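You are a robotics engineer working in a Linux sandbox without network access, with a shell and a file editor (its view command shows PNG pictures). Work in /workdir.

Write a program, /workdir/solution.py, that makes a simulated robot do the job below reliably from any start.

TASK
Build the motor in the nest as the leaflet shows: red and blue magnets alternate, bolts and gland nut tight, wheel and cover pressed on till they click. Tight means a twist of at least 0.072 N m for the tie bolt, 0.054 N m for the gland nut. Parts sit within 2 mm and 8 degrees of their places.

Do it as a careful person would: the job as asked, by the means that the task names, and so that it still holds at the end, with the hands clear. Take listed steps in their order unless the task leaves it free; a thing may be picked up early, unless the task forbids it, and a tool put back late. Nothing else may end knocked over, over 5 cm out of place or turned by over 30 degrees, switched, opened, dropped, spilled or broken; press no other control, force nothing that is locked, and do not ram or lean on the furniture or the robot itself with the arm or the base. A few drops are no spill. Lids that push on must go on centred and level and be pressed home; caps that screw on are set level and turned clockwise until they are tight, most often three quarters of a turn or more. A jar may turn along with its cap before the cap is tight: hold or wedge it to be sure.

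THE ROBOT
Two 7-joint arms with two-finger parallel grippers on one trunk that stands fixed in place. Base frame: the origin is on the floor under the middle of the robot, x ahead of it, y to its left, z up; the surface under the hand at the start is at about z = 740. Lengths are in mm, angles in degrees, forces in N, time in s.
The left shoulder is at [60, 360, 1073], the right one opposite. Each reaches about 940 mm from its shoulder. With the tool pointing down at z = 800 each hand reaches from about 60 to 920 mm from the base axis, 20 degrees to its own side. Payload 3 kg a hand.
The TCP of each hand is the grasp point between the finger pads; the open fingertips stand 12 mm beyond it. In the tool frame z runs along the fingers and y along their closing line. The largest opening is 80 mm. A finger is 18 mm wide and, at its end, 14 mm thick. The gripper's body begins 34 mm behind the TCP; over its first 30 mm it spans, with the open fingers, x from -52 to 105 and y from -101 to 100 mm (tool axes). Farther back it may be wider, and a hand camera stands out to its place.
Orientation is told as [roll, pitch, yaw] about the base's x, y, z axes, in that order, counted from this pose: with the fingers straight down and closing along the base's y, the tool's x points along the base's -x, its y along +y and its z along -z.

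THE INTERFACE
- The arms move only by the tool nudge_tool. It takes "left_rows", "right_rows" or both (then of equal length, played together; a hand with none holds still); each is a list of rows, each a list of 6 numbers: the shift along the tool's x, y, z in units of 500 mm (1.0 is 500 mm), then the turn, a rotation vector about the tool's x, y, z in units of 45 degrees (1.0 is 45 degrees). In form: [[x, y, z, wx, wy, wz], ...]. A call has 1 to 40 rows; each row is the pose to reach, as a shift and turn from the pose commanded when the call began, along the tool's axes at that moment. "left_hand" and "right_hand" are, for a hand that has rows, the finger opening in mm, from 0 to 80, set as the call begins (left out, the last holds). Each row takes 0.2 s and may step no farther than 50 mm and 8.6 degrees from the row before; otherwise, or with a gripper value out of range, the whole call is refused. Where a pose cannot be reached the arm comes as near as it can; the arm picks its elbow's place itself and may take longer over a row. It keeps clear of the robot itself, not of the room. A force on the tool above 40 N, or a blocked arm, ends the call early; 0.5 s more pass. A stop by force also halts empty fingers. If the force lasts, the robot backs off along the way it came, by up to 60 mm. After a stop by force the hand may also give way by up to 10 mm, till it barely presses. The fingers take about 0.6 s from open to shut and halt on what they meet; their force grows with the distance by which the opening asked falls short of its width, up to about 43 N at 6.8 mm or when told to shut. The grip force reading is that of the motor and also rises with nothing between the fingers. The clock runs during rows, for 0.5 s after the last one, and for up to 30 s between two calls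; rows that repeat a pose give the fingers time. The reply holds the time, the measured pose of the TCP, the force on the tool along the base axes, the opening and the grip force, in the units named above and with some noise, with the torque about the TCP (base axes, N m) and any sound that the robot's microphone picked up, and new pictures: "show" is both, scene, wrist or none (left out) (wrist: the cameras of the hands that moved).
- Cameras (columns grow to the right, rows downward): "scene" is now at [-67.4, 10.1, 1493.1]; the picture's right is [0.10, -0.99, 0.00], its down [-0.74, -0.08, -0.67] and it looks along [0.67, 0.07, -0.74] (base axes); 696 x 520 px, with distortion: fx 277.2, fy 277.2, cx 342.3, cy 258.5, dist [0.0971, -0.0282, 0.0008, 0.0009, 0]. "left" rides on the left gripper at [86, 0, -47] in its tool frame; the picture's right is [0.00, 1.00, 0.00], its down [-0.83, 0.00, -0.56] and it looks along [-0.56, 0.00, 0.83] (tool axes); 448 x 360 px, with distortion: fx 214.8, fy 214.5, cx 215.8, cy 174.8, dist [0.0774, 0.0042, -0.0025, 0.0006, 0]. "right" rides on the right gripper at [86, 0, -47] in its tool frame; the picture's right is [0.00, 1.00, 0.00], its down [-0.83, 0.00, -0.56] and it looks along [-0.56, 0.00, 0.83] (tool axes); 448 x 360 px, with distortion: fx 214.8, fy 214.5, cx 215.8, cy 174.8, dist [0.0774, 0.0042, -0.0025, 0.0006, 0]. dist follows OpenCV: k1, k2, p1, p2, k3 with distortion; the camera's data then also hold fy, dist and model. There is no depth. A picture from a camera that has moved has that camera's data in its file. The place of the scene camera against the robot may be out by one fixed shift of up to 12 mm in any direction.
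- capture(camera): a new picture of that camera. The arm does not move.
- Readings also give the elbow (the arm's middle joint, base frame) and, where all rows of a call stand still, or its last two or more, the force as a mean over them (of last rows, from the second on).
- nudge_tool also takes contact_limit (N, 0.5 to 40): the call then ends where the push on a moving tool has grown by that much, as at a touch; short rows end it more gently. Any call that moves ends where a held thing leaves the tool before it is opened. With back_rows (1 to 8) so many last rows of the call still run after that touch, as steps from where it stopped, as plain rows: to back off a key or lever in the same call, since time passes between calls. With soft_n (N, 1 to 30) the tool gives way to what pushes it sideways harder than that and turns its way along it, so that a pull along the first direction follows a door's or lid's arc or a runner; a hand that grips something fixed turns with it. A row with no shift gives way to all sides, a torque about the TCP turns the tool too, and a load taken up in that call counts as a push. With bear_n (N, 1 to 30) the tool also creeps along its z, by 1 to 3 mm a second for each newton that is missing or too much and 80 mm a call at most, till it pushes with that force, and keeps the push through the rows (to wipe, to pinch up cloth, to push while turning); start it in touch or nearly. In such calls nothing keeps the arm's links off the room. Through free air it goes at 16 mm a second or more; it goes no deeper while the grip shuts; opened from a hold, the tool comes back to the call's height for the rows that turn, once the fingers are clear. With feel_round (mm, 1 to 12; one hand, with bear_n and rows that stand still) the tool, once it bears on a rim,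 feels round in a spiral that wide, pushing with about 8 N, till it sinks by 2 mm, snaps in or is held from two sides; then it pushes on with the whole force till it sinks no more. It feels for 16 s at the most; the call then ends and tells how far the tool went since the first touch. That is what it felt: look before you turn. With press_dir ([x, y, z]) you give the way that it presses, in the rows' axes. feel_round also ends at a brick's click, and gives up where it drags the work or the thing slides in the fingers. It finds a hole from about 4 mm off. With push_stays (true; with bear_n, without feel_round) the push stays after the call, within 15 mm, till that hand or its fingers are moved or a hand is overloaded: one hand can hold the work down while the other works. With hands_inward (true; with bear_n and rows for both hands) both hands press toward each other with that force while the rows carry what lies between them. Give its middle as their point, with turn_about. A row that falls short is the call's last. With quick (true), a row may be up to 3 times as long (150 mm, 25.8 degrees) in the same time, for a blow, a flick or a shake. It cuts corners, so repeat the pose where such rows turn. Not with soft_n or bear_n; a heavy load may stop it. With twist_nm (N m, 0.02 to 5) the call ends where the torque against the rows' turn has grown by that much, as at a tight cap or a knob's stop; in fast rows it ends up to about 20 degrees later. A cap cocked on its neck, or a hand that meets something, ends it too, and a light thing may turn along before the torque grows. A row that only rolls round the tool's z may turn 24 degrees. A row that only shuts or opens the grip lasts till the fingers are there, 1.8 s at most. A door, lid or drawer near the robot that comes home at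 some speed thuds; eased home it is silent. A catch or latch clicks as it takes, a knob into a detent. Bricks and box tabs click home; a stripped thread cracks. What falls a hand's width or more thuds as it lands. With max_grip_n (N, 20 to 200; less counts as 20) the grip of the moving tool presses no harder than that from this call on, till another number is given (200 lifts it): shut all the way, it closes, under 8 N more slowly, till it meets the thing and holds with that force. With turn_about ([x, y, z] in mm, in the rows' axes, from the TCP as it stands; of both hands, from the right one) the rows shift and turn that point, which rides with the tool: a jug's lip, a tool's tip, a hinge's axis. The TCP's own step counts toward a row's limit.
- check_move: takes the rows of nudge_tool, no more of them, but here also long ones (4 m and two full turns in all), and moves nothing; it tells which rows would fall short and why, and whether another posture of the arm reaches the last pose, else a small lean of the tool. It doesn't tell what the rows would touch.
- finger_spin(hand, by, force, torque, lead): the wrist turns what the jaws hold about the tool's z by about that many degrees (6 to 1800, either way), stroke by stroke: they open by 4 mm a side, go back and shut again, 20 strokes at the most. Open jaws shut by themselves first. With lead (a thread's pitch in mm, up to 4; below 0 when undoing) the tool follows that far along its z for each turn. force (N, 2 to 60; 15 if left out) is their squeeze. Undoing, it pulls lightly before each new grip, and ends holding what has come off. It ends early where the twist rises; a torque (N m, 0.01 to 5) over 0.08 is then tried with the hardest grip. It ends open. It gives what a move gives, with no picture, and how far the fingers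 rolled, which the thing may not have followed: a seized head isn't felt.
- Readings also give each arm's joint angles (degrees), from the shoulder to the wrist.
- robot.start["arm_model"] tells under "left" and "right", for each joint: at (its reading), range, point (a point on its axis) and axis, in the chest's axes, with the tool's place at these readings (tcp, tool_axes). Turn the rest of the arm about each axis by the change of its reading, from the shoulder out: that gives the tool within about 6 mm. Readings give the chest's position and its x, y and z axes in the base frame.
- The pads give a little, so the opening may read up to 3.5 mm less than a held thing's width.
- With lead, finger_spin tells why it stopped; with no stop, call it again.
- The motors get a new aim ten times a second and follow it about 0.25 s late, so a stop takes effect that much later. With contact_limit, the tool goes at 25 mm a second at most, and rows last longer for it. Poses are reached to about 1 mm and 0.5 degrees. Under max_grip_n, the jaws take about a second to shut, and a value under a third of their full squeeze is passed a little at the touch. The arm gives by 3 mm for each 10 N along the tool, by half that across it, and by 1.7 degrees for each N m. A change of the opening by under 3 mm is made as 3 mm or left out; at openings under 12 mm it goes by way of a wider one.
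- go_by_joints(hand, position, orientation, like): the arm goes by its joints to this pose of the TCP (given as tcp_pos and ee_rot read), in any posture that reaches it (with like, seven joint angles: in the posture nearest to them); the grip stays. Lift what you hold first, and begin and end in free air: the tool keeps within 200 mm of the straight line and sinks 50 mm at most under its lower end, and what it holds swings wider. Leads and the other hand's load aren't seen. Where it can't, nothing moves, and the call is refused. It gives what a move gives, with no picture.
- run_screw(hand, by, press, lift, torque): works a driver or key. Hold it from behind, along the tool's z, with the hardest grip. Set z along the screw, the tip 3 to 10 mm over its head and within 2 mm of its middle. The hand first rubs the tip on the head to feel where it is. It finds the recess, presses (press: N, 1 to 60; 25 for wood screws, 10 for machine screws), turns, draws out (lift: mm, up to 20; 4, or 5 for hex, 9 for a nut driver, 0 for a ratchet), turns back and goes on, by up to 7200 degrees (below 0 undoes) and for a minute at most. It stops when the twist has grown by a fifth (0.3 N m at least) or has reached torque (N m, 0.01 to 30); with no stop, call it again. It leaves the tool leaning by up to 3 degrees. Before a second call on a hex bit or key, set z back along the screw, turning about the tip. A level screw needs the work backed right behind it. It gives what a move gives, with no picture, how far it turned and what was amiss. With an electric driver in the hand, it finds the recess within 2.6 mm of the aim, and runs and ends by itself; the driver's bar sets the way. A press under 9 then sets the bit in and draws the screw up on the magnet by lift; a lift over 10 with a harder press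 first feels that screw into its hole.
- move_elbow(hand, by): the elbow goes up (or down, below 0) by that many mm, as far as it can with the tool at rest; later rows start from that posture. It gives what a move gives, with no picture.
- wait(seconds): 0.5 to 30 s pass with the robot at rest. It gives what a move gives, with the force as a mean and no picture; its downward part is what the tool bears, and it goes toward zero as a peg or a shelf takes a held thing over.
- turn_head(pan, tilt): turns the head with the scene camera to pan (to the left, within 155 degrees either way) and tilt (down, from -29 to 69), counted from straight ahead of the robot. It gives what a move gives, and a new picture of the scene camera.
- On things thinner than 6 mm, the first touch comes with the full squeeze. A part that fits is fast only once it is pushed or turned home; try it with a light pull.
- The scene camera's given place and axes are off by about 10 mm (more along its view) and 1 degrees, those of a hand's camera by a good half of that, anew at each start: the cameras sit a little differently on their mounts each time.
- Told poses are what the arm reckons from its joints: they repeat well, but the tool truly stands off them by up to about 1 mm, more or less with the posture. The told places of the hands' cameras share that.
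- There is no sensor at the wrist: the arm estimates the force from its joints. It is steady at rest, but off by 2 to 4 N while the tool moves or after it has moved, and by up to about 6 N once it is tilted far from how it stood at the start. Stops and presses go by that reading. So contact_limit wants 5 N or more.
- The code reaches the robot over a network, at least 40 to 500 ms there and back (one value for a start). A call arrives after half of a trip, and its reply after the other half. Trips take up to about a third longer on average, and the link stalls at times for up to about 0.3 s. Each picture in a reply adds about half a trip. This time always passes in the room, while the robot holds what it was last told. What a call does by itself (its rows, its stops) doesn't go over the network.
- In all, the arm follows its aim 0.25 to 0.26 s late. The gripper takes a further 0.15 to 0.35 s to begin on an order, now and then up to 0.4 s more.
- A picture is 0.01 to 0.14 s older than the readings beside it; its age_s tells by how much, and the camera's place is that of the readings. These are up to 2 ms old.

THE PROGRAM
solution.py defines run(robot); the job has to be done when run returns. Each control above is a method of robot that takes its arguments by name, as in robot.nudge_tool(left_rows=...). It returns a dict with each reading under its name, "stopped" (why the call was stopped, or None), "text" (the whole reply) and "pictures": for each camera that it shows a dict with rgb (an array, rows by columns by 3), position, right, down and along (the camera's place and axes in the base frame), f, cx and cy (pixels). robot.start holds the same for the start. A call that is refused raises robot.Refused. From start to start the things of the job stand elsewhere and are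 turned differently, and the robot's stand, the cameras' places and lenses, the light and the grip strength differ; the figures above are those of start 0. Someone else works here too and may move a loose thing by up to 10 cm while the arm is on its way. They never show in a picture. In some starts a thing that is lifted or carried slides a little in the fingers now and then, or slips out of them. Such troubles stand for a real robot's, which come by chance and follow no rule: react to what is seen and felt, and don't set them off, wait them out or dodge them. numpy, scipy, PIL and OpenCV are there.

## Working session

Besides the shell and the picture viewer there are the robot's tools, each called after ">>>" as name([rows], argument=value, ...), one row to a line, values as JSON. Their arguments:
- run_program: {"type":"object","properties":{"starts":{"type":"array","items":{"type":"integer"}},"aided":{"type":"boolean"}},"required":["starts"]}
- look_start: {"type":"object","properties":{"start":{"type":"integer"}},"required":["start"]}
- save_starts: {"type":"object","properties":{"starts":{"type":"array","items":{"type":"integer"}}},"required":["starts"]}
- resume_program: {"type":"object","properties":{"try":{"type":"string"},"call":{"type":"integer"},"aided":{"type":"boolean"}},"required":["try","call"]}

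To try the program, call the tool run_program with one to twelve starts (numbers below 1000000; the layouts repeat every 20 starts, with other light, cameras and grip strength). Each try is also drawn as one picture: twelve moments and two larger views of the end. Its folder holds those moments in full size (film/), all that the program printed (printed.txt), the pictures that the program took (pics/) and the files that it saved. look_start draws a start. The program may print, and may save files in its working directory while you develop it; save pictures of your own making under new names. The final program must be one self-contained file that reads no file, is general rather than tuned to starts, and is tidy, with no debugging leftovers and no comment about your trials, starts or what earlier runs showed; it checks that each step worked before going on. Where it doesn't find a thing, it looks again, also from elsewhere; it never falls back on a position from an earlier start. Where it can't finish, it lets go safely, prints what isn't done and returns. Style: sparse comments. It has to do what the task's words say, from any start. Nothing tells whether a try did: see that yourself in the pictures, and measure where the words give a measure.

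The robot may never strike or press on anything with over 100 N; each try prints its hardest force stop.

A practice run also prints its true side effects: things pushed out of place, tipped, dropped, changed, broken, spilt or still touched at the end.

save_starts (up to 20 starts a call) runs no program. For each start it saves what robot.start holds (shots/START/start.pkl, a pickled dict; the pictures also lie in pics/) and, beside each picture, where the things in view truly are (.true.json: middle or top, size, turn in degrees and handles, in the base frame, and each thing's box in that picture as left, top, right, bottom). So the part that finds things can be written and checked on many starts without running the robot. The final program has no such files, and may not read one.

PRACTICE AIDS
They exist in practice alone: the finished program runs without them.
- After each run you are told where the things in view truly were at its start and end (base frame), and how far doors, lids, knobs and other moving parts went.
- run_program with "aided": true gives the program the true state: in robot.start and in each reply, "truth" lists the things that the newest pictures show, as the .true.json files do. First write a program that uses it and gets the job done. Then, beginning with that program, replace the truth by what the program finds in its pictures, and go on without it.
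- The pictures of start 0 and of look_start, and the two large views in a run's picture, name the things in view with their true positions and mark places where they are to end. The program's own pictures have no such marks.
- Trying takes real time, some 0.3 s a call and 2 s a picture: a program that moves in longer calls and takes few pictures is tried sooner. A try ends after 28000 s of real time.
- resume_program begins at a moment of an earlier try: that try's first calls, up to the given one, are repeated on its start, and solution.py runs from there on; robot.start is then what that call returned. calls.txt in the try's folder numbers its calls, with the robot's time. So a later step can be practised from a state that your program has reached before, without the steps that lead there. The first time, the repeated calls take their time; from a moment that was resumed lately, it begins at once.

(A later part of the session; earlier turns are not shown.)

```bash
cd /workdir/dev; cat v8_job.py
```

```text
# ---------------------------------------------------------------- the job

def spiral(k, step):
    return step * np.sqrt(k) * np.array([np.cos(2.4 * k), np.sin(2.4 * k)])


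class Job(Hands):
    def holding(self, part):
        return next((arm for arm in self.arms if arm.part is part), None)

    def holder(self, part):
        """The arm that holds the part, once it is fetched."""
        driver = self.parts["driver"]
        if part is not driver and not self.holding(part):
            self.rake(part)
            self.put_back(driver)
        return self.holding(part) or self.fetch(part)

    def rake(self, part):
        """Where the part lies in a tight spot, pushes it out over the mat with the driver's bit."""
        driver, known = self.parts["driver"], {}
        if part.lost or apply(part.pose, part.shape.points)[:, 2].min() > TABLE + 3 or self.trouble(part, part.pose) < 30:
            return
        if not self.holding(driver) and not any(self.stroke(part, p.arm, p.grasp, known) for p in self.picks(driver)[:1]):
            return
        arm, span = self.holder(driver), 7
        for _ in range(24):
            view = self.look(arm, self.viewpoint(arm, self.face(part), heading(arm.tool), 270, 7, part))
            self.check_grasp(arm, view)
            view.blockers.append((DRIVER, arm.load))
            part.lost = not self.confirm(part, [view], span, 0.4)
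            stroke = None if part.lost else self.stroke(part, arm, arm.grasp, known)
            if stroke is None:
                return
            (T, way), span = stroke, 16
            self.travel(arm, shifted(T, z=part.shape.height + 6), rest=2)
            arm.move(T, contact_limit=8, rest=2)
            if arm.tool[2, 3] - T[2, 3] < 3:
                arm.move(shifted(T, *way * (STROKE + 3.5)), contact_limit=9, rest=1)
                part.pose = shifted(part.pose, *way * max(0, (arm.tool - T)[:3, 3] @ way - 5))
                arm.move(shifted(arm.target, *-2.5 * way))

    def lower(self, arm, T, entry):
        """Goes down to T, the part meeting the motor that far over it; returns how far above T the hand was stopped."""
        for _ in range(3):
            before = arm.force[2]
            stopped = arm.move(T, contact_limit=7, rest=2)
            height = arm.tool[2, 3] - T[2, 3]
            if not stopped or height < 1 or arm.force[2] - before > 3 or entry - 5 < height < entry + 1:
                break
        return height

    def sink(self, arm, T):
        """Takes the part down to T as far as the fingers allow. Where it catches on a rim, it is pushed a little harder,
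        then felt in; if that fails too, it is lifted clear and the answer is false."""
        part, drop = arm.part, self.drop(arm.part, [T], arm.hold)[0]
        limit = max(drop + 1.2, part.loose)
        arm.move(shifted(T, z=part.entry + 2), step=12, rest=2)
        height = drop + self.lower(arm, shifted(T, z=drop), part.entry - drop)
        for options in ({}, {"feel_round": 2.5}):
            if height > limit:
                arm.bear(8 if options else 11, 3, **options)
                caught, height = height, arm.tool[2, 3] - T[2, 3]
                if limit < height < caught - 3:
                    height = drop + self.lower(arm, shifted(arm.target, z=drop - height), -9)
        if -3 < height <= limit and apart(arm.tool, T) < 4.5:
            return True
        arm.move(shifted(arm.target, z=max(4, part.entry + 6 - height)), step=6)
        return False

    def insert(self, arm):
        """Brings the held part down into its place, as far as the fingers allow; returns that place."""
        part, misses = arm.part, 0
        for attempt in range(6):
            (cost, *_), (goal, *_) = self.placements(arm, part, arm.grasp, arm.hold, arm.tool)
            if not np.isfinite(cost):
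                break
            before = arm.grasp
            view = self.look(arm, shifted(goal, z=part.entry + (38 if part.shape is MAGNET else 9)) @ arm.grasp)
            if not self.check_grasp(arm, view, attempt > 0) and part.shape is not DRIVER:
                break
            if np.abs(untwist(inv(before) @ arm.grasp)).max() > 3:
                continue
            if part.shape is MAGNET and misses:
                rotor, turn = self.parts["rotor"], inv(self.goal(part)) @ goal
                self.follow(rotor, [view], [(MAGNET, arm.load)])
                goal = self.goal(part) @ turn
            if part.shape is BOLT:
                hole = settle([view], BOLT_HOLE, goal, (0.8, 0.8, 0.03, 0.03, 0.03, 0.03), [(BOLT, arm.load)], windows=(2.5, 2, 1.5))
                goal = hole.pose if hole.score > 0.5 else goal
            if self.sink(arm, shifted(goal, *spiral(misses, 1.0)) @ arm.grasp):
                return goal
            misses += 1
        if not (part.slender and self.hand_over(arm)):
            self.set_aside(arm)
        raise Trouble(f"the {part.name} did not go in")

    def press(self, arm, part, force):
        """Presses the part down with the fingertips."""
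        poses = np.array([pose(*part.pose[:3, 3], yaw) @ DOWN for yaw in heading(arm.tool) + np.arange(0, 360, 30)])
        poses[:, 2, 3] += self.rise(spread(poses, fingers(part.press).skin(3)), 0, 0)
        T = poses[np.argmin(arm.strain(poses) + 0.02 * np.abs(arm.swing(poses) - arm.swing(arm.tool)))]
        arm.move(shifted(arm.target, z=max(0, T[2, 3] + 10 - arm.target[2, 3])), step=8, rest=2)
        arm.move(shifted(T, z=10), gap=part.press, rest=4)
        if arm.gap > part.press + 4:
            arm.grip(arm.gap + 10)
            raise Trouble(f"the fingers did not shut over the {part.name}")
        arm.move(shifted(T, z=-1), step=2, contact_limit=6, rest=2)
        arm.bear(force, 6)
        height = arm.tool[2, 3] - T[2, 3]
        arm.move(shifted(arm.target, z=8), step=4)
        return height

    def inspect(self, arm, part):
        """Looks at the part from two sides and tells whether it sits in its place."""
        goal, point = part.pose, self.face(part) + UP * 6
        first = self.viewpoint(arm, point, heading(arm.tool), 110, 30, *self.parts.values())
        views = [self.look(arm, first, 80),
                 self.look(arm, self.viewpoint(arm, point, self.sideways(arm, first), 110, 30, *self.parts.values()))]
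        if part.onto:
            self.follow(self.parts[part.onto], views, self.around(point, self.parts[part.onto]))
        if part.shape is MAGNET:
            part.pose, part.lost = self.goal(part), not self.in_slot(part, views)
            return not part.lost
        others = self.around(point, part)
        seated = settle(views, part.shape, goal, (0.7, 0.7, 0.7, 1, 1, 3), others)
        tilts = [goal] + [about(part.middle, 9 * np.r_[way, 0]) @ goal for way in Disc(1).p[::3]]
        T = scan(views, part.shape, [shifted(T, z=z) for T in tilts for z in (4, 12)], lattice(3, 1.5, range(-3, 5)), others)[0][1]
        askew = settle(views, part.shape, T, (1.5, 1.5, 2, 5, 5, 3), others)
        self.verdict = seated, askew
        off = untwist(inv(goal) @ askew.pose)
        tilted = np.linalg.norm(off[3:5]) > 6 and not part.slender
        if askew.score > max(0.5, seated.score + 0.08) and askew.count > max(30, 0.8 * seated.count) and (off[2] > 2.5 or tilted):
            part.pose = askew.pose
            return False
        part.lost = seated.score < 0.35
        if part.period:
            part.pose = shifted(seated.pose, z=goal[2, 3] - seated.pose[2, 3])
        if part.plug and not part.lost:
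            self.orient(part, views)
        return not part.lost and abs(wrap(yaw_of(inv(goal) @ part.pose))) < 6.5

    def choose_slot(self, magnet):
        """Gives the magnet the next free slot of its colour: blue on the nest's x axis, red on its y axis."""
        views = self.look_round(self.face(magnet), 115, 1, magnet)
        magnet.lost = not self.confirm(magnet, views, 7)
        points = apply(magnet.pose, [(x, 0, z) for x in (-3, 0, 3) for z in range(3, 29, 2)])
        red = self.redness(views, points[unhidden(points, views[0].camera[:3, 3], self.around(points[0], magnet))])
        if magnet.lost or abs(red) < 0.25:
            raise Trouble(f"the {magnet.name} does not show its colour")
        taken = [p.seat[:2, 3] for p in self.parts.values() if p.fitted and p.shape is MAGNET]
        free = [s for s in range(int(red > 0), 4, 2) if not any(np.allclose(SLOTS[s], place) for place in taken)]
        if not free:
            raise Trouble(f"there is no slot left for the {magnet.name}")
        magnet.seat, magnet.colour = pose(*SLOTS[free[0]], 59, 90 * (free[0] + 1)), np.sign(red)

    def in_place(self, part, high=2.0):
        """Whether the part has already come to its place, or no more than so high over it."""
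        if part.lost:
            self.find(part)
        if part.pose is None or part.seat is None:
            return False
        offs = [inv(self.goal(part)) @ P for P in self.guises(part)]
        return any(apart(off, np.eye(4)) < 2.5 and off[2, 3] < high and tilt_of(off) < 6
                   and (not part.period or abs(wrap(yaw_of(off), part.period)) < 6.5) for off in offs)

    def bring(self, part):
        """Gets the part to its place, unless it is there, and returns the arm that is at work there."""
        if not self.in_place(part):
            if part.shape is MAGNET and part.pose is not None:
                self.choose_slot(part)
            arm = self.holder(part)
            clicks, goal = arm.clicks, self.insert(arm)
            if part.shape in (WHEEL, COVER) and arm.clicks == clicks:
                arm.bear(28, 8)
            part.fast = arm.clicks > clicks
            self.let_go(arm, goal)
            return arm
        arm = min(self.arms, key=lambda a: np.linalg.norm(a.shoulder - part.middle))
        self.send_home(self.other(arm))
        self.travel(arm, pose(*self.face(part) + UP * 70, arm.bearing(part.pose)) @ DOWN)
        part.pose = self.goal(part)
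        return arm

    def fit(self, part):
        arm = self.bring(part)
        proud = self.press(arm, part, 10) if part.press is not None else 0
        if not self.inspect(arm, part) or proud > 2.5:
            part.pose = shifted(self.goal(part), z=proud) if proud > 2.5 else part.pose
            raise Trouble(f"the {part.name} does not sit in its place")

    def click_on(self, part):
        arm = self.bring(part)
        clicks = arm.clicks
        proud = 0 if part.fast else self.press(arm, part, 35)
        part.fast |= arm.clicks > clicks
        if not self.inspect(arm, part) or not part.fast:
            part.pose = shifted(self.goal(part), z=max(2.5, proud)) if not (part.fast or part.lost) else part.pose
            raise Trouble(f"the {part.name} has not clicked home")

    def screw_on(self, nut):
        there = self.in_place(nut, nut.loose)
        arm = self.holder(nut)
        nut.pose, arm.part = self.goal(nut) if there else self.insert(arm), None
        for _ in range(4):
            nut.fast = "torque" in (arm.call("finger_spin", by=1200, force=15, torque=0.08, lead=1.25)["stopped"] or "")
            if nut.fast:
                break
        if not self.inspect(arm, nut) or not nut.fast:
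            raise Trouble("the gland nut is not tight")

    def square_up(self, rotor):
        """Turns the rotor back where fitting the magnets has turned it."""
        for _ in range(2):
            if abs(wrap(yaw_of(inv(self.goal(rotor)) @ rotor.pose), 90)) > 3:
                arm = self.fetch(rotor)
                turn = wrap(yaw_of(inv(self.goal(rotor)) @ arm.load), 90)
                arm.move(about(arm.load[:3, 3], -turn * UP) @ arm.target, rest=2)
                self.let_go(arm)
                self.inspect(arm, rotor)

    def tighten(self, bolt):
        arm, head = self.holder(self.parts["driver"]), apply(bolt.pose, (0, 0, 70))
        for attempt in range(5):
            tip = head + np.r_[spiral(attempt, 2.0), 6]
            self.check_grasp(arm, self.look(arm, shifted(self.driving(arm, arm.grasp, tip), z=12)), attempt > 0)
            arm.move(self.driving(arm, arm.grasp, tip), step=8, rest=2)
            clicks = arm.clicks
            arm.call("run_screw", by=3600, press=10, lift=4)
            if arm.clicks > clicks:
                bolt.pose = shifted(bolt.pose, z=-3)
                return
        raise Trouble(f"the {bolt.name} is not tight")

    def put_back(self, tool):
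        if tool.lost:
            self.find(tool)
        if not self.holding(tool) and np.linalg.norm((tool.pose - self.goal(tool))[:3, 3]) < 8:
            return
        arm = self.holder(tool)
        self.let_go(arm, self.insert(arm))
        views = [self.look(arm, self.viewpoint(arm, self.face(tool), heading(arm.tool), 90, 40, tool), 80)]
        if not self.confirm(tool, views, 4):
            tool.lost = True
            raise Trouble(f"the {tool.name} is not back in its stand")

    def put_away(self, driver):
        """Rakes out the parts that are still to come while the driver is in the hand, and puts it back."""
        for part in self.parts.values():
            if self.holding(driver) and part.home is None and not part.fitted:
                self.rake(part)
        self.put_back(driver)

    def steps(self):
        """The leaflet's steps: what to do, with which part, and the words for it."""
        parts = list(self.parts.values())
        fits, bolts, (driver, board, wheel, cover, nut) = [(self.fit, p, "fitted") for p in parts[:-5]], parts[-9:-5], parts[-5:]
        return [*fits[:7], (self.square_up, self.parts["rotor"], "set square"), *fits[7:],
                *((self.tighten, bolt, "tightened") for bolt in bolts), (self.put_away, driver, "put back"),
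                (self.fit, board, "fitted"), (self.click_on, wheel, "pressed on"), (self.click_on, cover, "pressed on"),
                (self.screw_on, nut, "screwed on")]

    def persist(self, step, *arguments, tries=8):
        for _ in range(tries):
            try:
                step(*arguments)
                return True
            except (Trouble, self.robot.Refused) as trouble:
                print(trouble)
        return False

    def withdraw(self):
        for arm in self.arms:
            if arm.part is self.parts["driver"]:
                self.persist(self.put_back, arm.part, tries=1)
            if arm.part:
                self.set_aside(arm)
            self.send_home(arm)


def run(robot):
    job = Job(robot)
    steps = job.steps()
    if job.persist(job.survey, tries=2):
        while steps and job.persist(*steps[0][:2]):
            steps.pop(0)[1].fitted = True
    if job.nest is not None:
        job.persist(job.withdraw, tries=3)
    print("not done: " + ", ".join(f"{part.name} {done}" for _, part, done in steps) if steps else "the motor is built")
```

```bash
cd /workdir/dev; cat v7_hands.py v6_plans.py
```

```text
# ---------------------------------------------------------------- taking things

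class Hands(Planner):
    def study(self, arm, part, T):
        """Looks at the part from beside the pose T; false if it has turned out to lie otherwise than was thought."""
        before = part.pose
        self.send_home(self.other(arm))
        view = self.look(arm, self.viewpoint(arm, self.face(part), self.sideways(arm, T), 115, 22, part), 80)
        if not self.confirm(part, [view], 7):
            part.lost = True
            raise Trouble(f"the {part.name} is not where it was")
        if part.home is not None and part.plug:
            self.orient(part, [view])
        moved = untwist(inv(before) @ part.pose)
        return view if np.linalg.norm(moved[:3]) < 3.5 and np.linalg.norm(moved[3:]) < 8 else None

    def pick(self, part, plan):
        """Looks from the side and from just above, then grips the part; false if the plan has to be made anew."""
        arm, part.pose = plan.arm, plan.pose
        side_view = self.study(arm, part, plan.pose @ plan.grasp)
        if side_view is None:
            return False
        T = part.pose @ plan.grasp
        clear = self.rise(spread([T], fingers(round(plan.opening)).skin(5)), 10, 9)[0]
        view = self.look(arm, arm.drawn_in(shifted(T, z=max(clear, 12)), 0), min(80, plan.opening + 16))
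        if not (self.confirm(part, [view], 3, keep=True) and self.confirm(part, [side_view, view], 3)):
            part.lost = True
            raise Trouble(f"the {part.name} is not where it was")
        T = part.pose @ plan.grasp
        way = unit(UP - T[2, 1] * T[:3, 1])
        arm.move(shifted(T, *way * (arm.target[2, 3] - T[2, 3])), gap=plan.opening, rest=3)
        self.close_on(part, part.pose, plan)
        return True

    def close_on(self, part, at, plan):
        arm, hold, T = plan.arm, plan.hold, at @ plan.grasp
        for _ in range(2):
            arm.move(T, contact_limit=10, rest=2)
            if np.linalg.norm((arm.tool - T)[:3, 3]) < 2.5 or np.linalg.norm(arm.force) > 8:
                break
        if np.linalg.norm((arm.tool - T)[:3, 3]) > 2.5:
            raise Trouble(f"the fingers were stopped short of the {part.name}")
        for deeper in (0, 1.8):
            if deeper:
                arm.move(arm.target @ pose(z=deeper), rest=2)
            off = untwist(inv(T) @ arm.tool)
            arm.grip(0, rest=4)
            gap = arm.gap
            if max(1.0, hold.width - 4) < gap < hold.width + 2.5:
                arm.part, arm.hold, part.pose = part, hold, None
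                arm.grasp = arm.taken = plan.grasp @ twist(off * (1, 0, 1, 0, 1, 0))
                return
            arm.grip(hold.girth + 8)
            if not hold.width < gap < hold.girth + 1:
                break
        raise Trouble(f"the {part.name} was not gripped well")

    def let_go(self, arm, at=None):
        part, arm.part = arm.part, None
        part.pose = arm.load if at is None else at
        for _ in range(3):
            if not arm.grip(arm.hold.girth + 7, rest=4):
                break

    def set_aside(self, arm):
        """Sets the held part down, as flat as the hand can lay it, on a free place that either hand can get at."""
        part, now = arm.part, arm.load
        leans = np.array([pose(pitch=p) @ DOWN for p in np.arange(-44, 44.1, 0.5)])
        lowest, middle = (spread(leans @ inv(arm.grasp), points)[..., 2].min(1) for points in (part.shape.points, [part.shape.middle]))
        tips, body = (spread(leans, points)[..., 2].min(1) for points in (fingers(round(arm.hold.girth + 7)).points, HAND_SKIN))
        spares = np.max([0 * lowest, lowest - tips + 0.5, lowest - body + 5], 0)
        flattest = np.argmin(middle - lowest + 2 * spares)
        level, spare = shifted(leans[flattest], z=-lowest[flattest]) @ inv(arm.grasp), spares[flattest]
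        level = shifted(level, *-apply(level, part.shape.middle)[:2])
        spots = lattice(420, 20) + (530, self.nest[1, 3], TABLE)
        spots = spots[(spots[:, 0] > 380) & (spots[:, 0] < 720)]
        room = np.vstack([Shape(Slab(Disc(r), z, z)).skin(20) for r, z in ((part.shape.radius + 22, 1), (75, 44), (115, 55))])
        spots = spots[self.rise(spots[:, None] + room, 14, 1) <= 0]
        way = np.linalg.norm(spots - now[:3, 3], axis=1) + np.linalg.norm(spots - self.nest[:3, 3], axis=1)
        places = np.array([pose(*spot, yaw) @ level for spot in spots[np.argsort(way)[:25]] for yaw in range(0, 360, 30)])
        T = pose(z=spare) @ places @ arm.grasp
        cost = (np.repeat(np.sort(way)[:25], 12) / 40 + arm.strain(T) + self.crowding(arm, T)
                + 0.02 * np.abs(arm.swing(T) - arm.swing(arm.tool)))
        if not np.isfinite(cost.min()):
            raise Trouble(f"there is no room to set the {part.name} down")
        T = T[cost.argmin()]
        self.travel(arm, shifted(T, z=8), rest=1)
        arm.move(shifted(T, z=-1), contact_limit=7, rest=2)
        self.let_go(arm, places[cost.argmin()])
        part.lost = spare > 4 or abs(wrap(tilt_of(level), 90)) > 4 or part.slender and abs(level[2, 2]) > 0.5

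    def hand_over(self, arm):
        """The other hand takes the part over in the air, in a hold from which it can go in; false if it cannot."""
        part, other = arm.part, self.other(arm)
        for grasp, plan in self.meetings(arm, part, arm.grasp, arm.hold)[:60]:
            A, B = plan.pose @ grasp, plan.pose @ plan.grasp
            if (all(a.posture(T) is not None for a, T in ((arm, A), (other, B), (other, B @ pose(z=-110))))
                    and hand_gap(A, arm.gap, self.route(other, B @ pose(z=-110), 80), 80).min() > 25):
                break
        else:
            return False
        arm.grasp = arm.taken = grasp
        self.travel(arm, A, rest=2)
        try:
            views = [self.look(other, B @ pose(z=-110), 80)]
            other.move(B @ pose(z=-35), step=20, gap=plan.opening, rest=3, show=True)
            views.append(other.view())
            arm.grip(None, rest=1)
            seen = self.sight_held(arm, views)
            other.move(seen @ plan.grasp @ pose(z=-25), rest=2)
            self.close_on(part, seen, plan)
        except Trouble:
            self.back_away(other)
            raise
        self.let_go(arm)
        part.pose = None
        self.back_away(arm)
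        return True

    def back_away(self, arm):
        arm.move(arm.target @ pose(z=-40), step=10)
        arm.move(arm.drawn_in(arm.target @ pose(z=-100)))
        self.send_home(arm)

    def sight_held(self, arm, views):
        """The pose of the part in this hand, as the other hand's views show it."""
        shape, hand = arm.part.shape, hand_at(arm.tool, arm.gap)
        turns = [arm.tool @ pose(pitch=a) @ inv(arm.grasp) for a in range(-12, 13, 4)]
        T = scan(views, shape, turns, lattice(5, 1.0, range(-5, 6)), hand)[0][1]
        fits = [settle(views, shape, P, (1.5, 1.5, 1.5, 2, 2, 2), hand) for P in (arm.load, T)]
        fit = fits[fits[1].score > fits[0].score + 0.04]
        return fit.pose if fit.score > 0.25 else arm.load

    def fetch(self, part):
        """Gets the part into a hand that can put it in, and returns that arm."""
        for _ in range(6):
            if part.lost:
                self.find(part)
            if not part.oriented:
                part.oriented = self.orient(part, self.look_round(part.middle, 150, 4, part))
            picks = self.picks(part)
            plan = self.direct_plan(part, picks)
            if plan is None or plan.cost > 14:
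                picks = self.picks(part, True)
                plan = self.direct_plan(part, picks)
            if plan and part.oriented and plan.cost < max(22, picks[0].cost + 6):
                if self.pick(part, plan):
                    return plan.arm
                continue
            if not picks:
                break
            if part.slender or min(map(tilt_of, self.guises(part))) > 25:
                plan = next((p for p in picks[:300] if any(self.takeovers(part, p.grasp, p.hold))), picks[0])
                if self.pick(part, plan):
                    arm = self.other(plan.arm) if self.hand_over(plan.arm) else plan.arm
                    if part.oriented and arm is not plan.arm:
                        return arm
                    self.set_aside(arm)
            elif self.pick(part, picks[0]):
                self.set_aside(picks[0].arm)
        raise Trouble(f"no hand can get at the {part.name}")


# ---------------------------------------------------------------- choosing how to take things

STROKE = 20.0


@functools.lru_cache(None)
def grasps(part, fine):
    """All tool poses, in the part's frame, at which only the pads touch it; their holds, flaws, and fitness for placing."""
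    near, found = HAND_SKIN[np.linalg.norm(HAND_SKIN, axis=1) < 125], []
    upright_only = part.shape in (DRIVER, WHEEL, COVER, NUT)
    for hold, pitch in itertools.product(part.holds, range(-180, 180, 5 if fine else 10)):
        pads = fingers(round(hold.width + 2.5)).skin(4)
        corner = np.clip(6.5 * np.sin(np.radians(2 * pitch)), -5, 5) * (part.shape.height < 25 or hold.ends)
        offs = [(0, corner)]
        if fine:
            offs += [(k * hold.aside, corner) for k in (-1, -0.5, 0.5, 1)] if hold.aside else [(0, x) for x in (-5.5, -3, 3, 5.5)]
        for (aside, along), jaw in itertools.product(offs, hold.jaws or range(0, 360, 10 if fine else 15)):
            G = hold.frame @ pose(yaw=jaw) @ pose(aside, pitch=pitch) @ DOWN @ pose(along, 0, -hold.short)
            if hold.jaws or not jaw:
                free = part.shape.distance(apply(G, pads)).min() > 0.2 and part.shape.distance(apply(G, near)).min() > 3
            if free:
                placing = hold.placing and (not pitch and not along if upright_only else abs(pitch) <= 15 and not aside)
                found.append((G, hold, 0.3 * abs(aside) + 0.8 * abs(along - corner), placing))
    return tuple(np.array(column) for column in zip(*found))


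def hand_gap(A, gap_a, poses, gap_b):
    """How much room there is between a hand at A and one at each of the poses; the fingers need less of it."""
    back = inv(A) @ np.asarray(poses)
    tips, body, mine = spread(back, fingers(round(gap_b)).skin(4)), spread(back, HAND_SKIN), fingers(round(gap_a))
    return np.min([mine.distance(tips).min(1) + 5, mine.distance(body).min(1)]
                  + [shape.distance(points).min(1) for shape in (PALM, CUFF) for points in (tips, body)], 0)


class Plan:
    def __init__(self, cost, arm, part_pose, grasp, hold, placing, opening):
        self.cost, self.arm, self.pose, self.grasp, self.hold = cost, arm, part_pose, grasp, hold
        self.placing, self.opening = placing, opening


class Planner(Sight):
    def guises(self, part):
        """The poses in which the part looks as it does now."""
        P = part.pose
        if not part.period and 6 < tilt_of(P) < 174:
            P = P @ pose(yaw=np.degrees(np.arctan2(P[2, 1], P[2, 0])))
        return [P, P @ part.flip] if part.flips else [P]

    def crowding(self, arm, poses, *without, care=1.0):
        """A cost for poses that bring the hand's body near to things."""
        cost, near = np.zeros(len(poses)), np.arange(len(poses))
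        for side, above, price in ((15, 12, 3.0), (8, 5, 4.0), (4 * care, 2.5 * care, np.inf)):
            parts = [i[self.rise(arm.body(poses[i]), side, above, *without) > 0] for i in np.split(near, range(600, len(near), 600))
                     if len(i)]
            near = np.concatenate(parts) if parts else near
            cost[near] += price
        return cost

    def picks(self, part, fine=False, care=1.0):
        """The ways to take the part from where it lies, best first. If a fine search finds none, it is made again with
        less room to spare."""
        G, holds, flaws, placing = grasps(part, fine)
        plans = []
        for P, hold in itertools.product(self.guises(part), part.holds):
            T = P @ G
            chosen = np.flatnonzero((holds == hold) & (lean(T) < 43) & (np.abs(T[:, 2, 1]) < 0.45))
            if not len(chosen):
                continue
            T = T[chosen]
            tips = [self.rise(spread(T, fingers(round(gap)).skin(5)), 0.6, 0.6, part)
                    for gap in (hold.width, hold.girth + 6, hold.girth + 13)]
            palm = self.rise(spread(T, PALM.skin(11)), 5 * care, 2.8 * care, part)
            back = np.max([0 * palm, palm, *tips[:2]], 0) / np.cos(np.radians(lean(T)))
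            T[:, :3, 3] -= back[:, None] * T[:, :3, 2]
            roomy = tips[2] < back + 0.1
            base = (0.9 * lean(T) + 2.0 * back + 3.0 * ~roomy + 40 * np.abs(T[:, 2, 1]) + flaws[chosen]
                    + 6.0 * (hold is not part.holds[0]) + 12.0 * hold.ends + 25 * (1 - care))
            base[hold.short + back > 11.6] = np.inf
            for arm in self.arms:
                cost = base + arm.strain(T)
                ok = np.flatnonzero(np.isfinite(cost))
                cost[ok] += self.crowding(arm, T[ok], part, care=care)
                plans += [Plan(cost[i], arm, P, inv(P) @ T[i], hold, placing[chosen[i]], hold.girth + (13 if roomy[i] else 6))
                          for i in ok if np.isfinite(cost[i])]
        return self.picks(part, True, 0.2) if fine and care == 1 and not plans else sorted(plans, key=lambda plan: plan.cost)

    def drop(self, part, poses, hold):
        """How far over its seat the part has to be let go to keep the fingertips off the motor."""
        return np.maximum(0, np.max([self.rise(spread(poses, fingers(round(gap)).skin(5)), 0.2, 0.7, part)
                                     for gap in (hold.width + 1, hold.girth + 6)], 0))

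    def placements(self, arm, part, grasp, hold, start):
        """The cost of each way to put the part in with this grasp, and its goal; best first."""
        goals = np.array([self.goal(part) @ pose(yaw=a) for a in range(0, 360, part.period or 15)])
        T = goals @ grasp
        cost = arm.strain(T) + 0.01 * np.abs(arm.swing(T) - arm.swing(start))
        cost[arm.stretch(pose(z=part.entry + 10) @ T) > STRETCH] = np.inf
        ok = np.flatnonzero(np.isfinite(cost))
        if len(ok):
            drop = self.drop(part, T[ok], hold)
            T[ok, 2, 3] += drop
            cost[ok] += np.where(drop > part.loose, np.inf, 0.7 * drop) + self.crowding(arm, T[ok], part)
        return np.sort(cost), goals[np.argsort(cost)]

    def direct_plan(self, part, picks):
        """The best of the picks from which the part can go straight into the motor."""
        best, least, cheapest = None, np.inf, np.inf
        for plan in [p for p in picks if p.placing][:150]:
            if plan.cost + cheapest > least + 3:
                break
            cost = self.placements(plan.arm, part, plan.grasp, plan.hold, plan.pose @ plan.grasp)[0][0]
            cheapest = min(cheapest, cost)
            if plan.cost + cost < least:
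                best, least = plan, plan.cost + cost
        return best

    def takeovers(self, part, grasp, hold):
        """The straight placing grasps that a hand with this grasp leaves room for: (this grasp, theirs, its hold, room)."""
        G, holds, _, placing = grasps(part, False)
        straight = np.flatnonzero(placing & (G[:, 2, 2] < -0.999))
        for mine, i in itertools.product([grasp, part.flip @ grasp][:1 + part.flips], straight):
            room = hand_gap(mine, hold.girth + 7, [G[i] @ pose(z=-d) for d in (0, 15, 40)], holds[i].girth + 13).min()
            if room > 6.5:
                yield mine, G[i], holds[i], room

    def meetings(self, arm, part, grasp, hold):
        """Pairs of this hand's grasp and a plan for the other to take the part over in the air; best first."""
        other, plans = self.other(arm), []
        spots = [(x, y, TABLE + z) for x in (400, 460, 520) for y in (-70, 0, 70) for z in (75, 150, 230, 320)]
        turns = [pose(yaw=way) @ pose(roll=-arm.sign * tilt) @ pose(yaw=spin) @ DOWN
                 for way in (-25, 0, 25) for tilt in range(15, 91, 15) for spin in range(0, 360, 15)]
        A = np.array([shifted(R, *spot) for spot in spots for R in turns])
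        A = A[np.isfinite(arm.strain(A))]
        for mine, theirs, their_hold, room in self.takeovers(part, grasp, hold):
            B = A @ inv(mine) @ theirs
            cost = (arm.strain(A) + other.strain(B) + other.strain(B @ pose(z=-110)) + (lean(A) ** 2 + 1.5 * lean(B) ** 2) / 1500
                    + 0.5 * max(0, 14 - room) + (A[:, 2, 3] - TABLE) / 15
                    + self.placements(other, part, theirs, their_hold, other.home)[0][0])
            cost[(arm.sign * (arm.wrist(A) - other.wrist(B))[:, 1] < 250) | (lean(B) > 95)] = np.inf
            best = np.argsort(cost)[:60]
            best = best[np.isfinite(cost[best])]
            if len(best):
                load = spread(A[best] @ inv(mine), part.shape.skin(8))
                points = [load, arm.body(A[best]), *(other.body(B[best] @ pose(z=-d)) for d in (0, 55, 110))]
                ups = np.maximum(self.rise(np.concatenate(points, 1), 25, 22, part), TABLE + 45 - load[..., 2].min(1)).clip(0)
                plans += [(mine, Plan(cost[k] + up / 15, other, shifted(A[k] @ inv(mine), z=up), theirs, their_hold, True,
                                      their_hold.girth + 13)) for k, up in zip(best, ups)]
        return sorted(plans, key=lambda pair: pair[1].cost)

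    def driving(self, arm, grasp, tip):
        """The hand's pose that has the driver's tip at this point."""
        return min((arm.leaned(pose(*tip, yaw) @ grasp, tip, 14) for yaw in range(0, 360, 15)),
                   key=lambda T: arm.strain(T) + 0.2 * lean(T) + 0.03 * abs(arm.swing(T) - arm.swing(arm.tool)))

    def trouble(self, part, T, fine=False):
        """The cost of taking the part from the pose T, with the driver in its stand."""
        driver = self.parts["driver"]
        now, part.pose, driver.pose = (part.pose, driver.pose), T, self.goal(driver)
        picks = self.picks(part) or fine and self.picks(part, True)
        part.pose, driver.pose = now
        return picks[0].cost if picks else np.inf

    def stroke(self, part, arm, grasp, known):
        """The first of the strokes with which the driver's bit can push the part to where it is easier to take:
        the hand's pose and the way, or None. known keeps the costs of the places tried."""
        driver, skin, ways = self.parts["driver"], apply(part.pose, part.shape.skin(4)), Disc(1).p @ np.eye(2, 3)
        foot = np.r_[part.middle[:2], TABLE + 3]
        rays = foot - ways[:, None] * np.arange(0, 70, 0.5)[:, None]
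        tips = rays[np.arange(len(ways)), (hull(skin).outside(rays) > 6.5).argmax(1)]
        far = foot + 45 * unit((foot - arm.shoulder) * (1, 1, 0))
        poses = np.array([shifted(self.driving(arm, grasp, far), *-far)] * len(ways))
        poses[:, :3, 3] += tips
        here = tuple(np.round(foot[:2] / 16))
        known[here] = self.trouble(part, part.pose, True)
        best, least, places, seen = None, known[here] - 8, [(np.zeros(3), None, 0)], {here}
        for place, first, count in places:
            if count == 13 or least < 14 + 2 * count:
                break
            cells = [tuple(np.round((foot + place + STROKE * way)[:2] / 16)) for way in ways]
            new = np.array([i for i, cell in enumerate(cells) if cell not in seen], int)
            for along in (0, STROKE / 2, STROKE):
                if len(new):
                    T = np.array([shifted(poses[i], *place + along * ways[i]) for i in new])
                    tool = np.concatenate([arm.body(T), spread(T @ inv(grasp), DRIVER.skin(5))], 1)
                    free = np.isfinite(arm.strain(T)) & (self.rise(tool, 3, 1, part, driver) <= 0)
                    moved = skin + (place + along * ways[new])[:, None] + 2 * UP
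                    new = new[free & ((self.rise(moved, along / 5, 0, part, driver) <= 0) | (along == 0))]
            for i in new:
                if cells[i] not in seen:
                    seen.add(cells[i])
                    places.append((place + STROKE * ways[i], first or (poses[i], ways[i]), count + 1))
                    if cells[i] not in known:
                        known[cells[i]] = self.trouble(part, shifted(part.pose, *places[-1][0]))
                    if known[cells[i]] + 2 * count < least:
                        best, least = places[-1][1], known[cells[i]] + 2 * count
        return best
```

```bash
cd /workdir/dev; cat v3_arm.py v4_bench.py
```

```text
# ---------------------------------------------------------------- arms

TABLE = 740.0
MOUNT = pose(85.8, 0, -47.3) @ pose(yaw=90, roll=-34.27)
WRIST_BACK, WRIST_OUT, UPPER_ARM, FOREARM, STRETCH = 207.0, 88.0, 326.6, 392.8, 712.0

# The hand in the tool's frame.
PALM = Shape(Slab(box(22, 101), -64, -34), Slab(box(11, 20, -41), -64, -34), Slab(box(18, 16, 88), -75, -33),
             Slab(box(25, 8, 47), -80, -58))
CUFF = Shape(Slab(box(32, 103), -105, -64), Slab(box(11, 20, -41), -105, -64), Slab(Disc(50), -265, -105))
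HAND_SKIN = np.vstack([PALM.skin(11), CUFF.skin(30)])

# The wrist and the forearm's underside: back along the forearm, toward the robot's middle, up.
WRIST_SKIN = np.array([(x, y, z) for y in range(-68, 137, 34) for x, z in Disc(61).p[::2]]
                      + [(x, y, z) for x, low, high in ((45, -20, 135), (85, 0, 125), (125, -10, 110), (165, -50, 90), (210, -60, 70))
                         for y, z in zip(np.linspace(low, high, 5), (-30, -56, -60, -56, -30))])


@functools.lru_cache(None)
def fingers(gap, grown=0.0):
    steps = ((9, 0, 14.6, 6, 12), (9, 0, 18, -6, 6), (9.5, 4, 21, -14, -6), (10.5, 4, 26, -34, -14))
    return Shape(*(Slab(box(a + grown, (outer - inner) / 2 + grown, 0, side * (gap + inner + outer) / 2), z0, z1 + grown / 2)
                   for side in (-1, 1) for a, inner, outer, z0, z1 in steps))


def hand_at(T, gap):
    return [(shape, T) for shape in (fingers(round(gap), 1.0), PALM, CUFF)]


def heading(T):
    return yaw_of(T @ DOWN)


def lean(T):
    return tilt_of(T @ DOWN)


class Trouble(Exception):
    """A step did not go as it should; it may be tried again."""


class Arm:
    """One arm. Its poses are in the frame that its camera's reported place defines."""

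    def __init__(self, robot, side):
        self.robot, self.side = robot, side
        self.sign = 1 if side == "left" else -1
        start = robot.start
        model = start["arm_model"][side]
        chest, axes = np.array(start["chest position"]), np.array(start["chest axes"])
        self.pivots, self.axes = chest + model["point"] @ axes, model["axis"] @ axes
        self.zero, self.limits, self.shoulder = np.array(model["at"]), np.array(model["range"]).T, self.pivots[0]
        self.end = pose(*chest + model["tcp"] @ axes)
        self.end[:3, :3] = Rotation.from_matrix((model["tool_axes"] @ axes).T).as_matrix()
        self.home = pose(360, self.sign * 380, 1090) @ DOWN
        self.fix, self.shift, self.bias = np.eye(4), np.zeros(3), np.zeros(3)
        self.part = self.grasp = self.taken = self.hold = None
        self.clicks, self.cramped = 0, False
        self.read(start)
        self.aim = self.told.copy()
        self.opening = self.gap

    def read(self, reply):
        key = self.side + "_"
        roll, pitch, yaw = reply[key + "ee_rot"]
        self.told = pose(*reply[key + "tcp_pos"], yaw, roll, pitch) @ DOWN
        self.force = np.array(reply[key + "contact_force"], float)
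        self.gap, self.joints = reply[key + "finger_gap"], np.array(reply[key + "joint angles"])
        self.reply = reply
        self.clicks += any("heard" in line and ("click" in line or "snap" in line) for line in reply["text"].splitlines())
        return reply

    @property
    def tool(self):
        return shifted(self.told, *-self.bias)

    @property
    def target(self):
        return shifted(self.aim, *-self.bias)

    @property
    def load(self):
        """The pose of the part in the hand."""
        return self.tool @ inv(self.grasp)

    def chain(self, joints):
        """The tool's pose and the joints' pivots and axes at these angles."""
        turns = Rotation.from_rotvec(self.axes * (joints - self.zero)[:, None], degrees=True).as_matrix()
        T, pivots, axes = np.eye(4), [], []
        for turn, pivot, axis in zip(turns, self.pivots, self.axes):
            pivots.append(apply(T, pivot))
            axes.append(T[:3, :3] @ axis)
            T = T @ np.block([[turn, (pivot - turn @ pivot)[:, None]], [0, 0, 0, 1]])
        return T @ self.end, np.array(pivots), np.array(axes)

    def posture(self, T):
        """Joint angles for this pose with the elbow well up, or None."""
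        joints = easy = np.array([-self.sign * self.bearing(T), 10, 0, 115, 0, 60, np.clip(self.swing(T), -190, 100)])
        stiff = 0.002 * np.array([0.3, 0.1, 2.0, 0.1, 0.5, 0.1, 0.02])
        for _ in range(40):
            now, pivots, axes = self.chain(joints)
            J = np.vstack([np.radians(np.cross(axes, now[:3, 3] - pivots)).T, 4 * axes.T])
            error = np.r_[T[:3, 3] - now[:3, 3], 4 * untwist(T @ inv(now))[3:]]
            step = np.linalg.solve(J.T @ J + np.diag(stiff + 0.02), J.T @ error + stiff * (easy - joints))
            joints = np.clip(joints + step / max(1, np.abs(step).max() / 25), self.limits[0] + 6, self.limits[1] - 6)
            if np.abs(step).max() < 0.3:
                break
        return joints if np.linalg.norm(error) < 3 else None

    def bearing(self, T):
        return np.degrees(np.arctan2(T[..., 1, 3] - self.shoulder[1], T[..., 0, 3] - self.shoulder[0]))

    def swing(self, T):
        """The last joint's angle for this pose, about: it can go from -209 to 119."""
        return wrap(self.sign * (heading(T) - self.bearing(T)) + 45) - 45

    def wrist(self, T):
        axis = T[..., :3, 2]
        centre = T[..., :3, 3] - WRIST_BACK * axis
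        return centre + WRIST_OUT * square_to(self.shoulder - centre, axis)

    def stretch(self, T):
        return np.linalg.norm(self.wrist(T) - self.shoulder, axis=-1)

    def forearm(self, wrist):
        """The way from the wrist back along the forearm, with the elbow up."""
        d = self.shoulder - wrist
        far = np.linalg.norm(d, axis=-1, keepdims=True)
        angle = np.arccos(np.clip((FOREARM ** 2 + far ** 2 - UPPER_ARM ** 2) / (2 * FOREARM * far), -1, 1)) + np.radians(12.1)
        return d / far * np.cos(angle) + square_to(UP, d / far) * np.sin(angle)

    def bend(self, T):
        """The sixth joint's angle for this pose with the elbow up, about: it can go down to -33."""
        wrist = self.wrist(T)
        out = unit((wrist - self.shoulder) * (1, 1, 0))
        hand, arm = (np.arctan2((way * out).sum(-1), way[..., 2]) for way in (T[..., :3, 2], -self.forearm(wrist)))
        return wrap(np.degrees(hand - arm))

    def strain(self, T):
        """How awkward the pose is for this arm; endless where it is out of reach."""
        stretch, swing, across = self.stretch(T), np.abs(self.swing(T) + 45), -self.sign * T[..., 1, 3]
        cost = (0.4 * np.maximum(0, stretch - 690) + 0.004 * stretch + 0.015 * np.abs(self.swing(T))
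                + 0.1 * np.maximum(0, swing - 128) + 0.02 * np.maximum(0, across))
        free = (across < 110 + 0.6 * np.maximum(0, T[..., 0, 3] - 430)) & (self.bend(T) > -28)
        return np.where((stretch > 195) & (stretch < STRETCH) & (swing < 152) & free, cost, np.inf)

    def body(self, poses):
        """Points on the hand, the wrist and the forearm."""
        poses = np.asarray(poses)
        axis, wrist = poses[:, :3, 2], self.wrist(poses)
        centre = poses[:, :3, 3] - WRIST_BACK * axis
        bent = (self.bend(poses) > 20)[:, None]
        for _ in range(2):
            wrist = np.where(bent, centre + WRIST_OUT * square_to(self.forearm(wrist), axis), wrist)
        inward = self.sign * unit(np.cross(wrist - centre, axis))
        back = square_to(self.forearm(wrist), inward)
        frame = np.stack([back, inward, self.sign * np.cross(back, inward)], 1)
        return np.concatenate([spread(poses, HAND_SKIN), wrist[:, None] + WRIST_SKIN @ frame], 1)

    def drawn_in(self, T, spare=4.0):
        """The pose, moved level toward the shoulder as far as the reach demands."""
        back = unit(np.r_[self.shoulder[:2] - T[:2, 3], 0])
        for _ in range(3):
            T = shifted(T, *back * max(0.0, self.stretch(T) - STRETCH + spare))
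        return T

    def leaned(self, T, pivot, spare=6.0):
        """The pose, leaned about the pivot toward the shoulder as far as the reach demands."""
        axis = unit(np.cross(UP, self.shoulder - pivot))
        for angle in np.arange(0, 45, 0.5):
            P = about(pivot, axis * angle) @ T
            if self.stretch(P) < STRETCH - spare:
                break
        return P

    def between(self, A, B, step=40.0, turn=7.5):
        """Poses from A to B, turning the way that the wrist allows."""
        spin = self.sign * (self.swing(B) - self.swing(A)) + self.bearing(B) - self.bearing(A)
        lean_a, lean_b = (untwist(pose(yaw=-heading(T)) @ T @ DOWN)[3:] for T in (A, B))
        if abs(wrap(spin)) < 12:
            spin = wrap(spin)
        angle = abs(spin) * (1 + np.radians(max(lean(A), lean(B))) / 3) + np.linalg.norm(lean_b - lean_a)
        n = int(max(1, np.ceil(np.linalg.norm(B[:3, 3] - A[:3, 3]) / step), np.ceil(angle / turn)))
        return [pose(*A[:3, 3] + s * (B[:3, 3] - A[:3, 3]), heading(A) + s * spin)
                @ twist(np.r_[0, 0, 0, lean_a + s * (lean_b - lean_a)]) @ DOWN for s in np.arange(1, n + 1) / n]

    def rows(self, poses):
        steps = [untwist(inv(self.aim) @ shifted(T, *self.bias)) for T in poses]
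        return [[float(v) for v in np.r_[s[:3] / 500, s[3:] / 45]] for s in steps]

    def call(self, name, **arguments):
        """A control that leaves the arm where it has come to."""
        try:
            reply = self.read(getattr(self.robot, name)(hand=self.side, **arguments))
        except self.robot.Refused:
            self.read(self.robot.wait(seconds=0.5))
            raise
        finally:
            self.aim = self.told.copy()
        self.check_hold()
        return reply

    def play(self, poses, gap=None, rest=0, show=False, **options):
        """Runs through the poses; returns the reason if the arm was stopped on the way."""
        poses = [shifted(T, *self.bias) for T in poses]
        poses += [poses[-1]] * rest
        if gap is not None:
            self.opening = options[self.side + "_hand"] = float(np.clip(gap, 0, 80))
        stopped = None
        while poses and not stopped:
            steps = [untwist(inv(self.aim) @ T) for T in poses[:40]]
            n = next((i for i, s in enumerate(steps) if np.linalg.norm(s[3:]) > 120), len(steps))
            if show and n == len(poses):
                options["show"] = "wrist"
            options[self.side + "_rows"] = [[float(v) for v in np.r_[s[:3] / 500, s[3:] / 45]] for s in steps[:n]]
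            stopped = self.read(self.robot.nudge_tool(**options))["stopped"]
            options.pop(self.side + "_hand", None)
            self.aim, poses = poses[n - 1], poses[n:]
            miss = untwist(inv(self.aim) @ self.told)
            if not stopped and (np.linalg.norm(miss[:3]) > 16 or np.linalg.norm(miss[3:]) > 8) and "bear_n" not in options:
                stopped, self.cramped = "fell short", True
        if stopped or "bear_n" in options:
            self.aim = self.told.copy()
        elif rest >= 2 and np.linalg.norm(self.force) < 5 and "contact_limit" not in options:
            self.aim = self.aim @ twist(miss * (0.8, 0.8, 0.8, 0.5, 0.5, 0.5))
        self.check_hold()
        return stopped

    def check_hold(self):
        if self.part and (self.gap < max(1.0, 0.3 * self.hold.width) or "left the tool" in (self.reply["stopped"] or "")):
            part, self.part = self.part, None
            part.pose, part.lost = self.load, True
            raise Trouble(f"the {part.name} slipped out of the {self.side} hand")

    def move(self, T, step=40.0, **options):
        return self.play(self.between(self.target, T, step), **options)

    def swing_to(self, T):
        """Goes to T by the joints, which also puts the elbow up again."""
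        goal = shifted(T, *self.bias)
        angles = Rotation.from_matrix((goal @ DOWN)[:3, :3]).as_euler("xyz", degrees=True)
        like, self.cramped = self.posture(T), False
        return self.call("go_by_joints", position=goal[:3, 3].tolist(), orientation=angles.tolist(),
                         **({} if like is None else {"like": like.tolist()}))["stopped"]

    def lift_elbow(self):
        """Brings the elbow up again where it has drifted to a side."""
        pivots = self.chain(self.joints)[1]
        axis, out = unit(pivots[5] - pivots[0]), pivots[3] - pivots[0]
        out -= axis * (out @ axis)
        droop, aim = np.linalg.norm(out) * np.hypot(*axis[:2]) - out[2], self.aim
        if droop > (40 if self.part else 12):
            self.call("move_elbow", by=float(droop))
            self.aim = aim

    def grip(self, gap, rest=3, **options):
        return self.play([self.target], gap=gap, rest=rest, **options)

    def bear(self, force, rest, **options):
        """Pushes straight down with that force, then eases off. What is over 30 N is added only if no click has come."""
        way, clicks = {"press_dir": (-self.aim[2, :3]).tolist()} if lean(self.aim) > 2 else {}, self.clicks
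        self.play([self.target], rest=rest, bear_n=min(force, 30), **way, **options)
        if force > 30 and self.clicks == clicks:
            self.play([shifted(self.target, z=(30 - force) / 3)], rest=2)
        self.play([self.target], rest=4, bear_n=3, **way)

    def view(self):
        """The picture that came with the last reply, or a new one."""
        if self.side not in (self.reply.get("pictures") or {}):
            self.play([self.target], rest=2, show=True)
        view = View(self.reply["pictures"][self.side], self.fix, self.shift)
        view.tool = view.told @ inv(MOUNT)
        view.blockers = [(fingers(round(self.gap), 1.0), view.tool)]
        self.bias += 0.7 * (self.told[:3, 3] - view.tool[:3, 3] - self.bias)
        return view


# ---------------------------------------------------------------- moving about the bench

class Bench:
    """What is known to stand where, and moves that keep clear of it."""

    def __init__(self, robot):
        self.robot = robot
        self.arms = [Arm(robot, "left"), Arm(robot, "right")]
        self.parts = kit()
        self.nest = self.leaflet = None

    def other(self, arm):
        return self.arms[arm is self.arms[0]]

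    def things(self, *without):
        return [(shape, self.nest) for shape in FIXTURES] + [
            (p.shape, p.pose) for p in self.parts.values() if p.pose is not None and p not in without]

    def props(self):
        return [(PROPS, self.nest), (LEAFLET, self.nest @ pose(180) if self.leaflet is None else self.leaflet)]

    def around(self, point, *without):
        return [(shape, T) for shape, T in self.things(*without) if shape.distance(apply(inv(T), point)) < 130]

    def goal(self, part):
        """Where the part belongs, judged from the part that it goes onto."""
        T = self.nest @ part.seat
        if part.onto:
            base = self.parts[part.onto]
            seat = self.nest @ base.seat
            turn = yaw_of(inv(seat) @ base.pose)
            B = base.pose @ pose(yaw=-turn + (wrap(turn, base.period) if base.period else 0))
            T = shifted(B, z=seat[2, 3] - B[2, 3]) @ inv(base.seat) @ part.seat
        return T

    def rise(self, points, side, above, *without):
        """How far each set of points has to rise to clear all things by these margins."""
        x, y, z = np.moveaxis(points, -1, 0)
        need = TABLE + above - z
        low, high = points.min((0, 1)), points.max((0, 1))
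        for shape, T in self.things(*without) + self.props() + [(WALLS, self.nest)]:
            for slab in shape.slabs:
                corners = apply(T, slab.points)
                a, b = corners.min(0) - side, corners.max(0) + (side, side, above)
                if (b < low).any() or (a[:2] > high[:2]).any():
                    continue
                near = (z < b[2]) & (x > a[0]) & (x < b[0]) & (y > a[1]) & (y < b[1])
                if near.any():
                    near[near] = hull(corners).outside(points[near]) < side
                    need[near] = np.maximum(need[near], b[2] - z[near])
        return need.max(-1)

    def bulk(self, arm, poses, gap):
        """Points on the hand, its fingers and its load at these poses."""
        points = [fingers(round(gap)).skin(8)]
        if arm.part:
            points.append(apply(inv(arm.grasp), arm.part.shape.skin(8)))
        return np.concatenate([arm.body(poses), spread(poses, np.vstack(points))], 1)

    def route(self, arm, T, gap):
        """Rows that go up, across and down to T; a load is carried no higher than it must be."""
        A = arm.target
        line = np.array([A] + arm.between(A, T, 10.0, 2.5))
        floor = 25 if arm.part or apart(A, T) < 130 else 135
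        poses, z = line, line[:, 2, 3].copy()
        if arm.part and apart(A, T) > 60:
            z[1:-1] = z.min()
        along = np.linspace(0, max(apart(A, T), 4.0 * len(line)), len(line))
        fall = np.maximum(0, np.abs(along[:, None] - along) - 20)
        for _ in range(3):
            poses = np.array([arm.drawn_in(shifted(P, z=h - P[2, 3]), 0) for P, h in zip(line, z)])
            points = self.bulk(arm, poses, gap)
            need = np.maximum(self.rise(points, 12, 14), TABLE + floor - points[..., 2].min(1))
            if arm.part:
                need = np.maximum(need, self.rise(spread(poses @ inv(arm.grasp), arm.part.shape.points), 28, 20))
            z = ((z + np.maximum(need, 0))[None] - fall).max(1)
            z = np.minimum(np.maximum.accumulate(z), np.maximum.accumulate(z[::-1])[::-1])
            if need.max() < 1:
                break
        if z.max() > max(TABLE + 480, A[2, 3] + 1, T[2, 3] + 1):
            raise Trouble(f"the {arm.side} hand has no free way")
        poses = [arm.drawn_in(shifted(P, z=h - P[2, 3]), 0) for P, h in zip(line, z)]
        step = 30.0 if arm.part else 45.0
        rows = arm.between(A, poses[0], step / 2) + poses[:1] if z[0] > A[2, 3] + 1 else [A]
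        for P, following in zip(poses, poses[1:] + [None]):
            jump = following is not None and untwist(inv(rows[-1]) @ following)
            if following is None or np.linalg.norm(jump[:3]) > step or np.linalg.norm(jump[3:]) > 7.7:
                rows += arm.between(rows[-1], P, 48.0, 8.4)
        return rows + (poses[-1:] * 2 + arm.between(poses[-1], T, step / 2) if z[-1] > T[2, 3] + 1 else [T])

    def travel(self, arm, T, gap=None, **options):
        arm.lift_elbow()
        gap = None if arm.part else gap
        rows = self.route(arm, T, max(arm.gap, gap or 0))
        if gap is not None and gap > arm.opening + 1:
            rows = self.clear_first(arm, rows, gap)
        stopped = arm.play(rows, gap=gap, **options)
        if stopped:
            raise Trouble(f"the {arm.side} arm was stopped on its way ({stopped})")

    def clear_first(self, arm, rows, gap):
        """Plays the rows up to where the fingers have room to open that far, and returns the rest."""
        tight = self.rise(spread([arm.target] + rows, fingers(round(gap)).skin(8)), 4, 4) > 0
        n = min(int(np.argmin(tight)), len(rows) - 1)
        if n:
            arm.play(rows[:n])
        return rows[n:]

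    def stand_back(self):
        for arm in self.arms:
            arm.move(shifted(arm.target, z=max(0, 1085 - arm.target[2, 3])), gap=80)
            arm.swing_to(arm.home)

    def send_home(self, arm):
        hang = max(0, apply(inv(arm.grasp), arm.part.shape.points)[:, 2].max() - 12) if arm.part else 0
        home = shifted(arm.home, z=hang)
        if arm.cramped or np.abs(untwist(inv(home) @ arm.tool)).max() > 20:
            if arm.target[2, 3] < 1040 + hang:
                above = arm.drawn_in(pose(*arm.target[:2, 3], 1060 + hang, heading(arm.target)) @ DOWN, 15)
                if arm.play(self.route(arm, above, arm.gap)):
                    arm.move(shifted(arm.target, z=above[2, 3] - arm.target[2, 3]))
            if arm.tool[2, 3] < 1020 + hang:
                raise Trouble(f"the {arm.side} arm cannot get clear")
            arm.swing_to(home)

    def look(self, arm, T, gap=None):
        if arm.cramped or abs(arm.joints[2]) > 70:
            self.send_home(arm)
        self.travel(arm, T, gap, rest=3, show=True)
        return arm.view()

    def viewpoint(self, arm, point, facing, height=115.0, slant=22.0, *without):
        """A free pose in reach from which the camera sees the point from about that direction and height."""
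        poses, costs, things = [], [], self.around(point, *without)
        for turn, extra, less in itertools.product((0, 25, -25, 50, -50, 90, -90), (0, 25, 55, 100, 160), (0, 0.7 * slant)):
            h = height + extra
            ahead = MOUNT[0, 3] - h * np.tan(np.radians(slant - less))
            T = arm.leaned(pose(*point, facing + turn) @ pose(ahead, 0, h + MOUNT[2, 3]) @ DOWN, point)
            poses.append(T)
            costs.append(0.6 * abs(turn) + 0.4 * extra + 0.5 * less + 0.3 * lean(T) + 0.5 * arm.strain(T))
        costs = np.where(self.rise(self.bulk(arm, poses, 80), 15, 16) > 0, np.inf, costs)
        order = [i for i in np.argsort(costs) if np.isfinite(costs[i])]
        if not order:
            raise Trouble(f"the {arm.side} hand cannot get a view")
        open_ones = (i for i in order if unhidden(np.array([point]), (poses[i] @ MOUNT)[:3, 3], things)[0])
        return poses[next(open_ones, order[0])]

    def sideways(self, arm, T):
        """The direction square to the pose's that leaves the wrist most room."""
        return heading(T) - arm.sign * 90 * np.sign(arm.swing(T) + 45)
```

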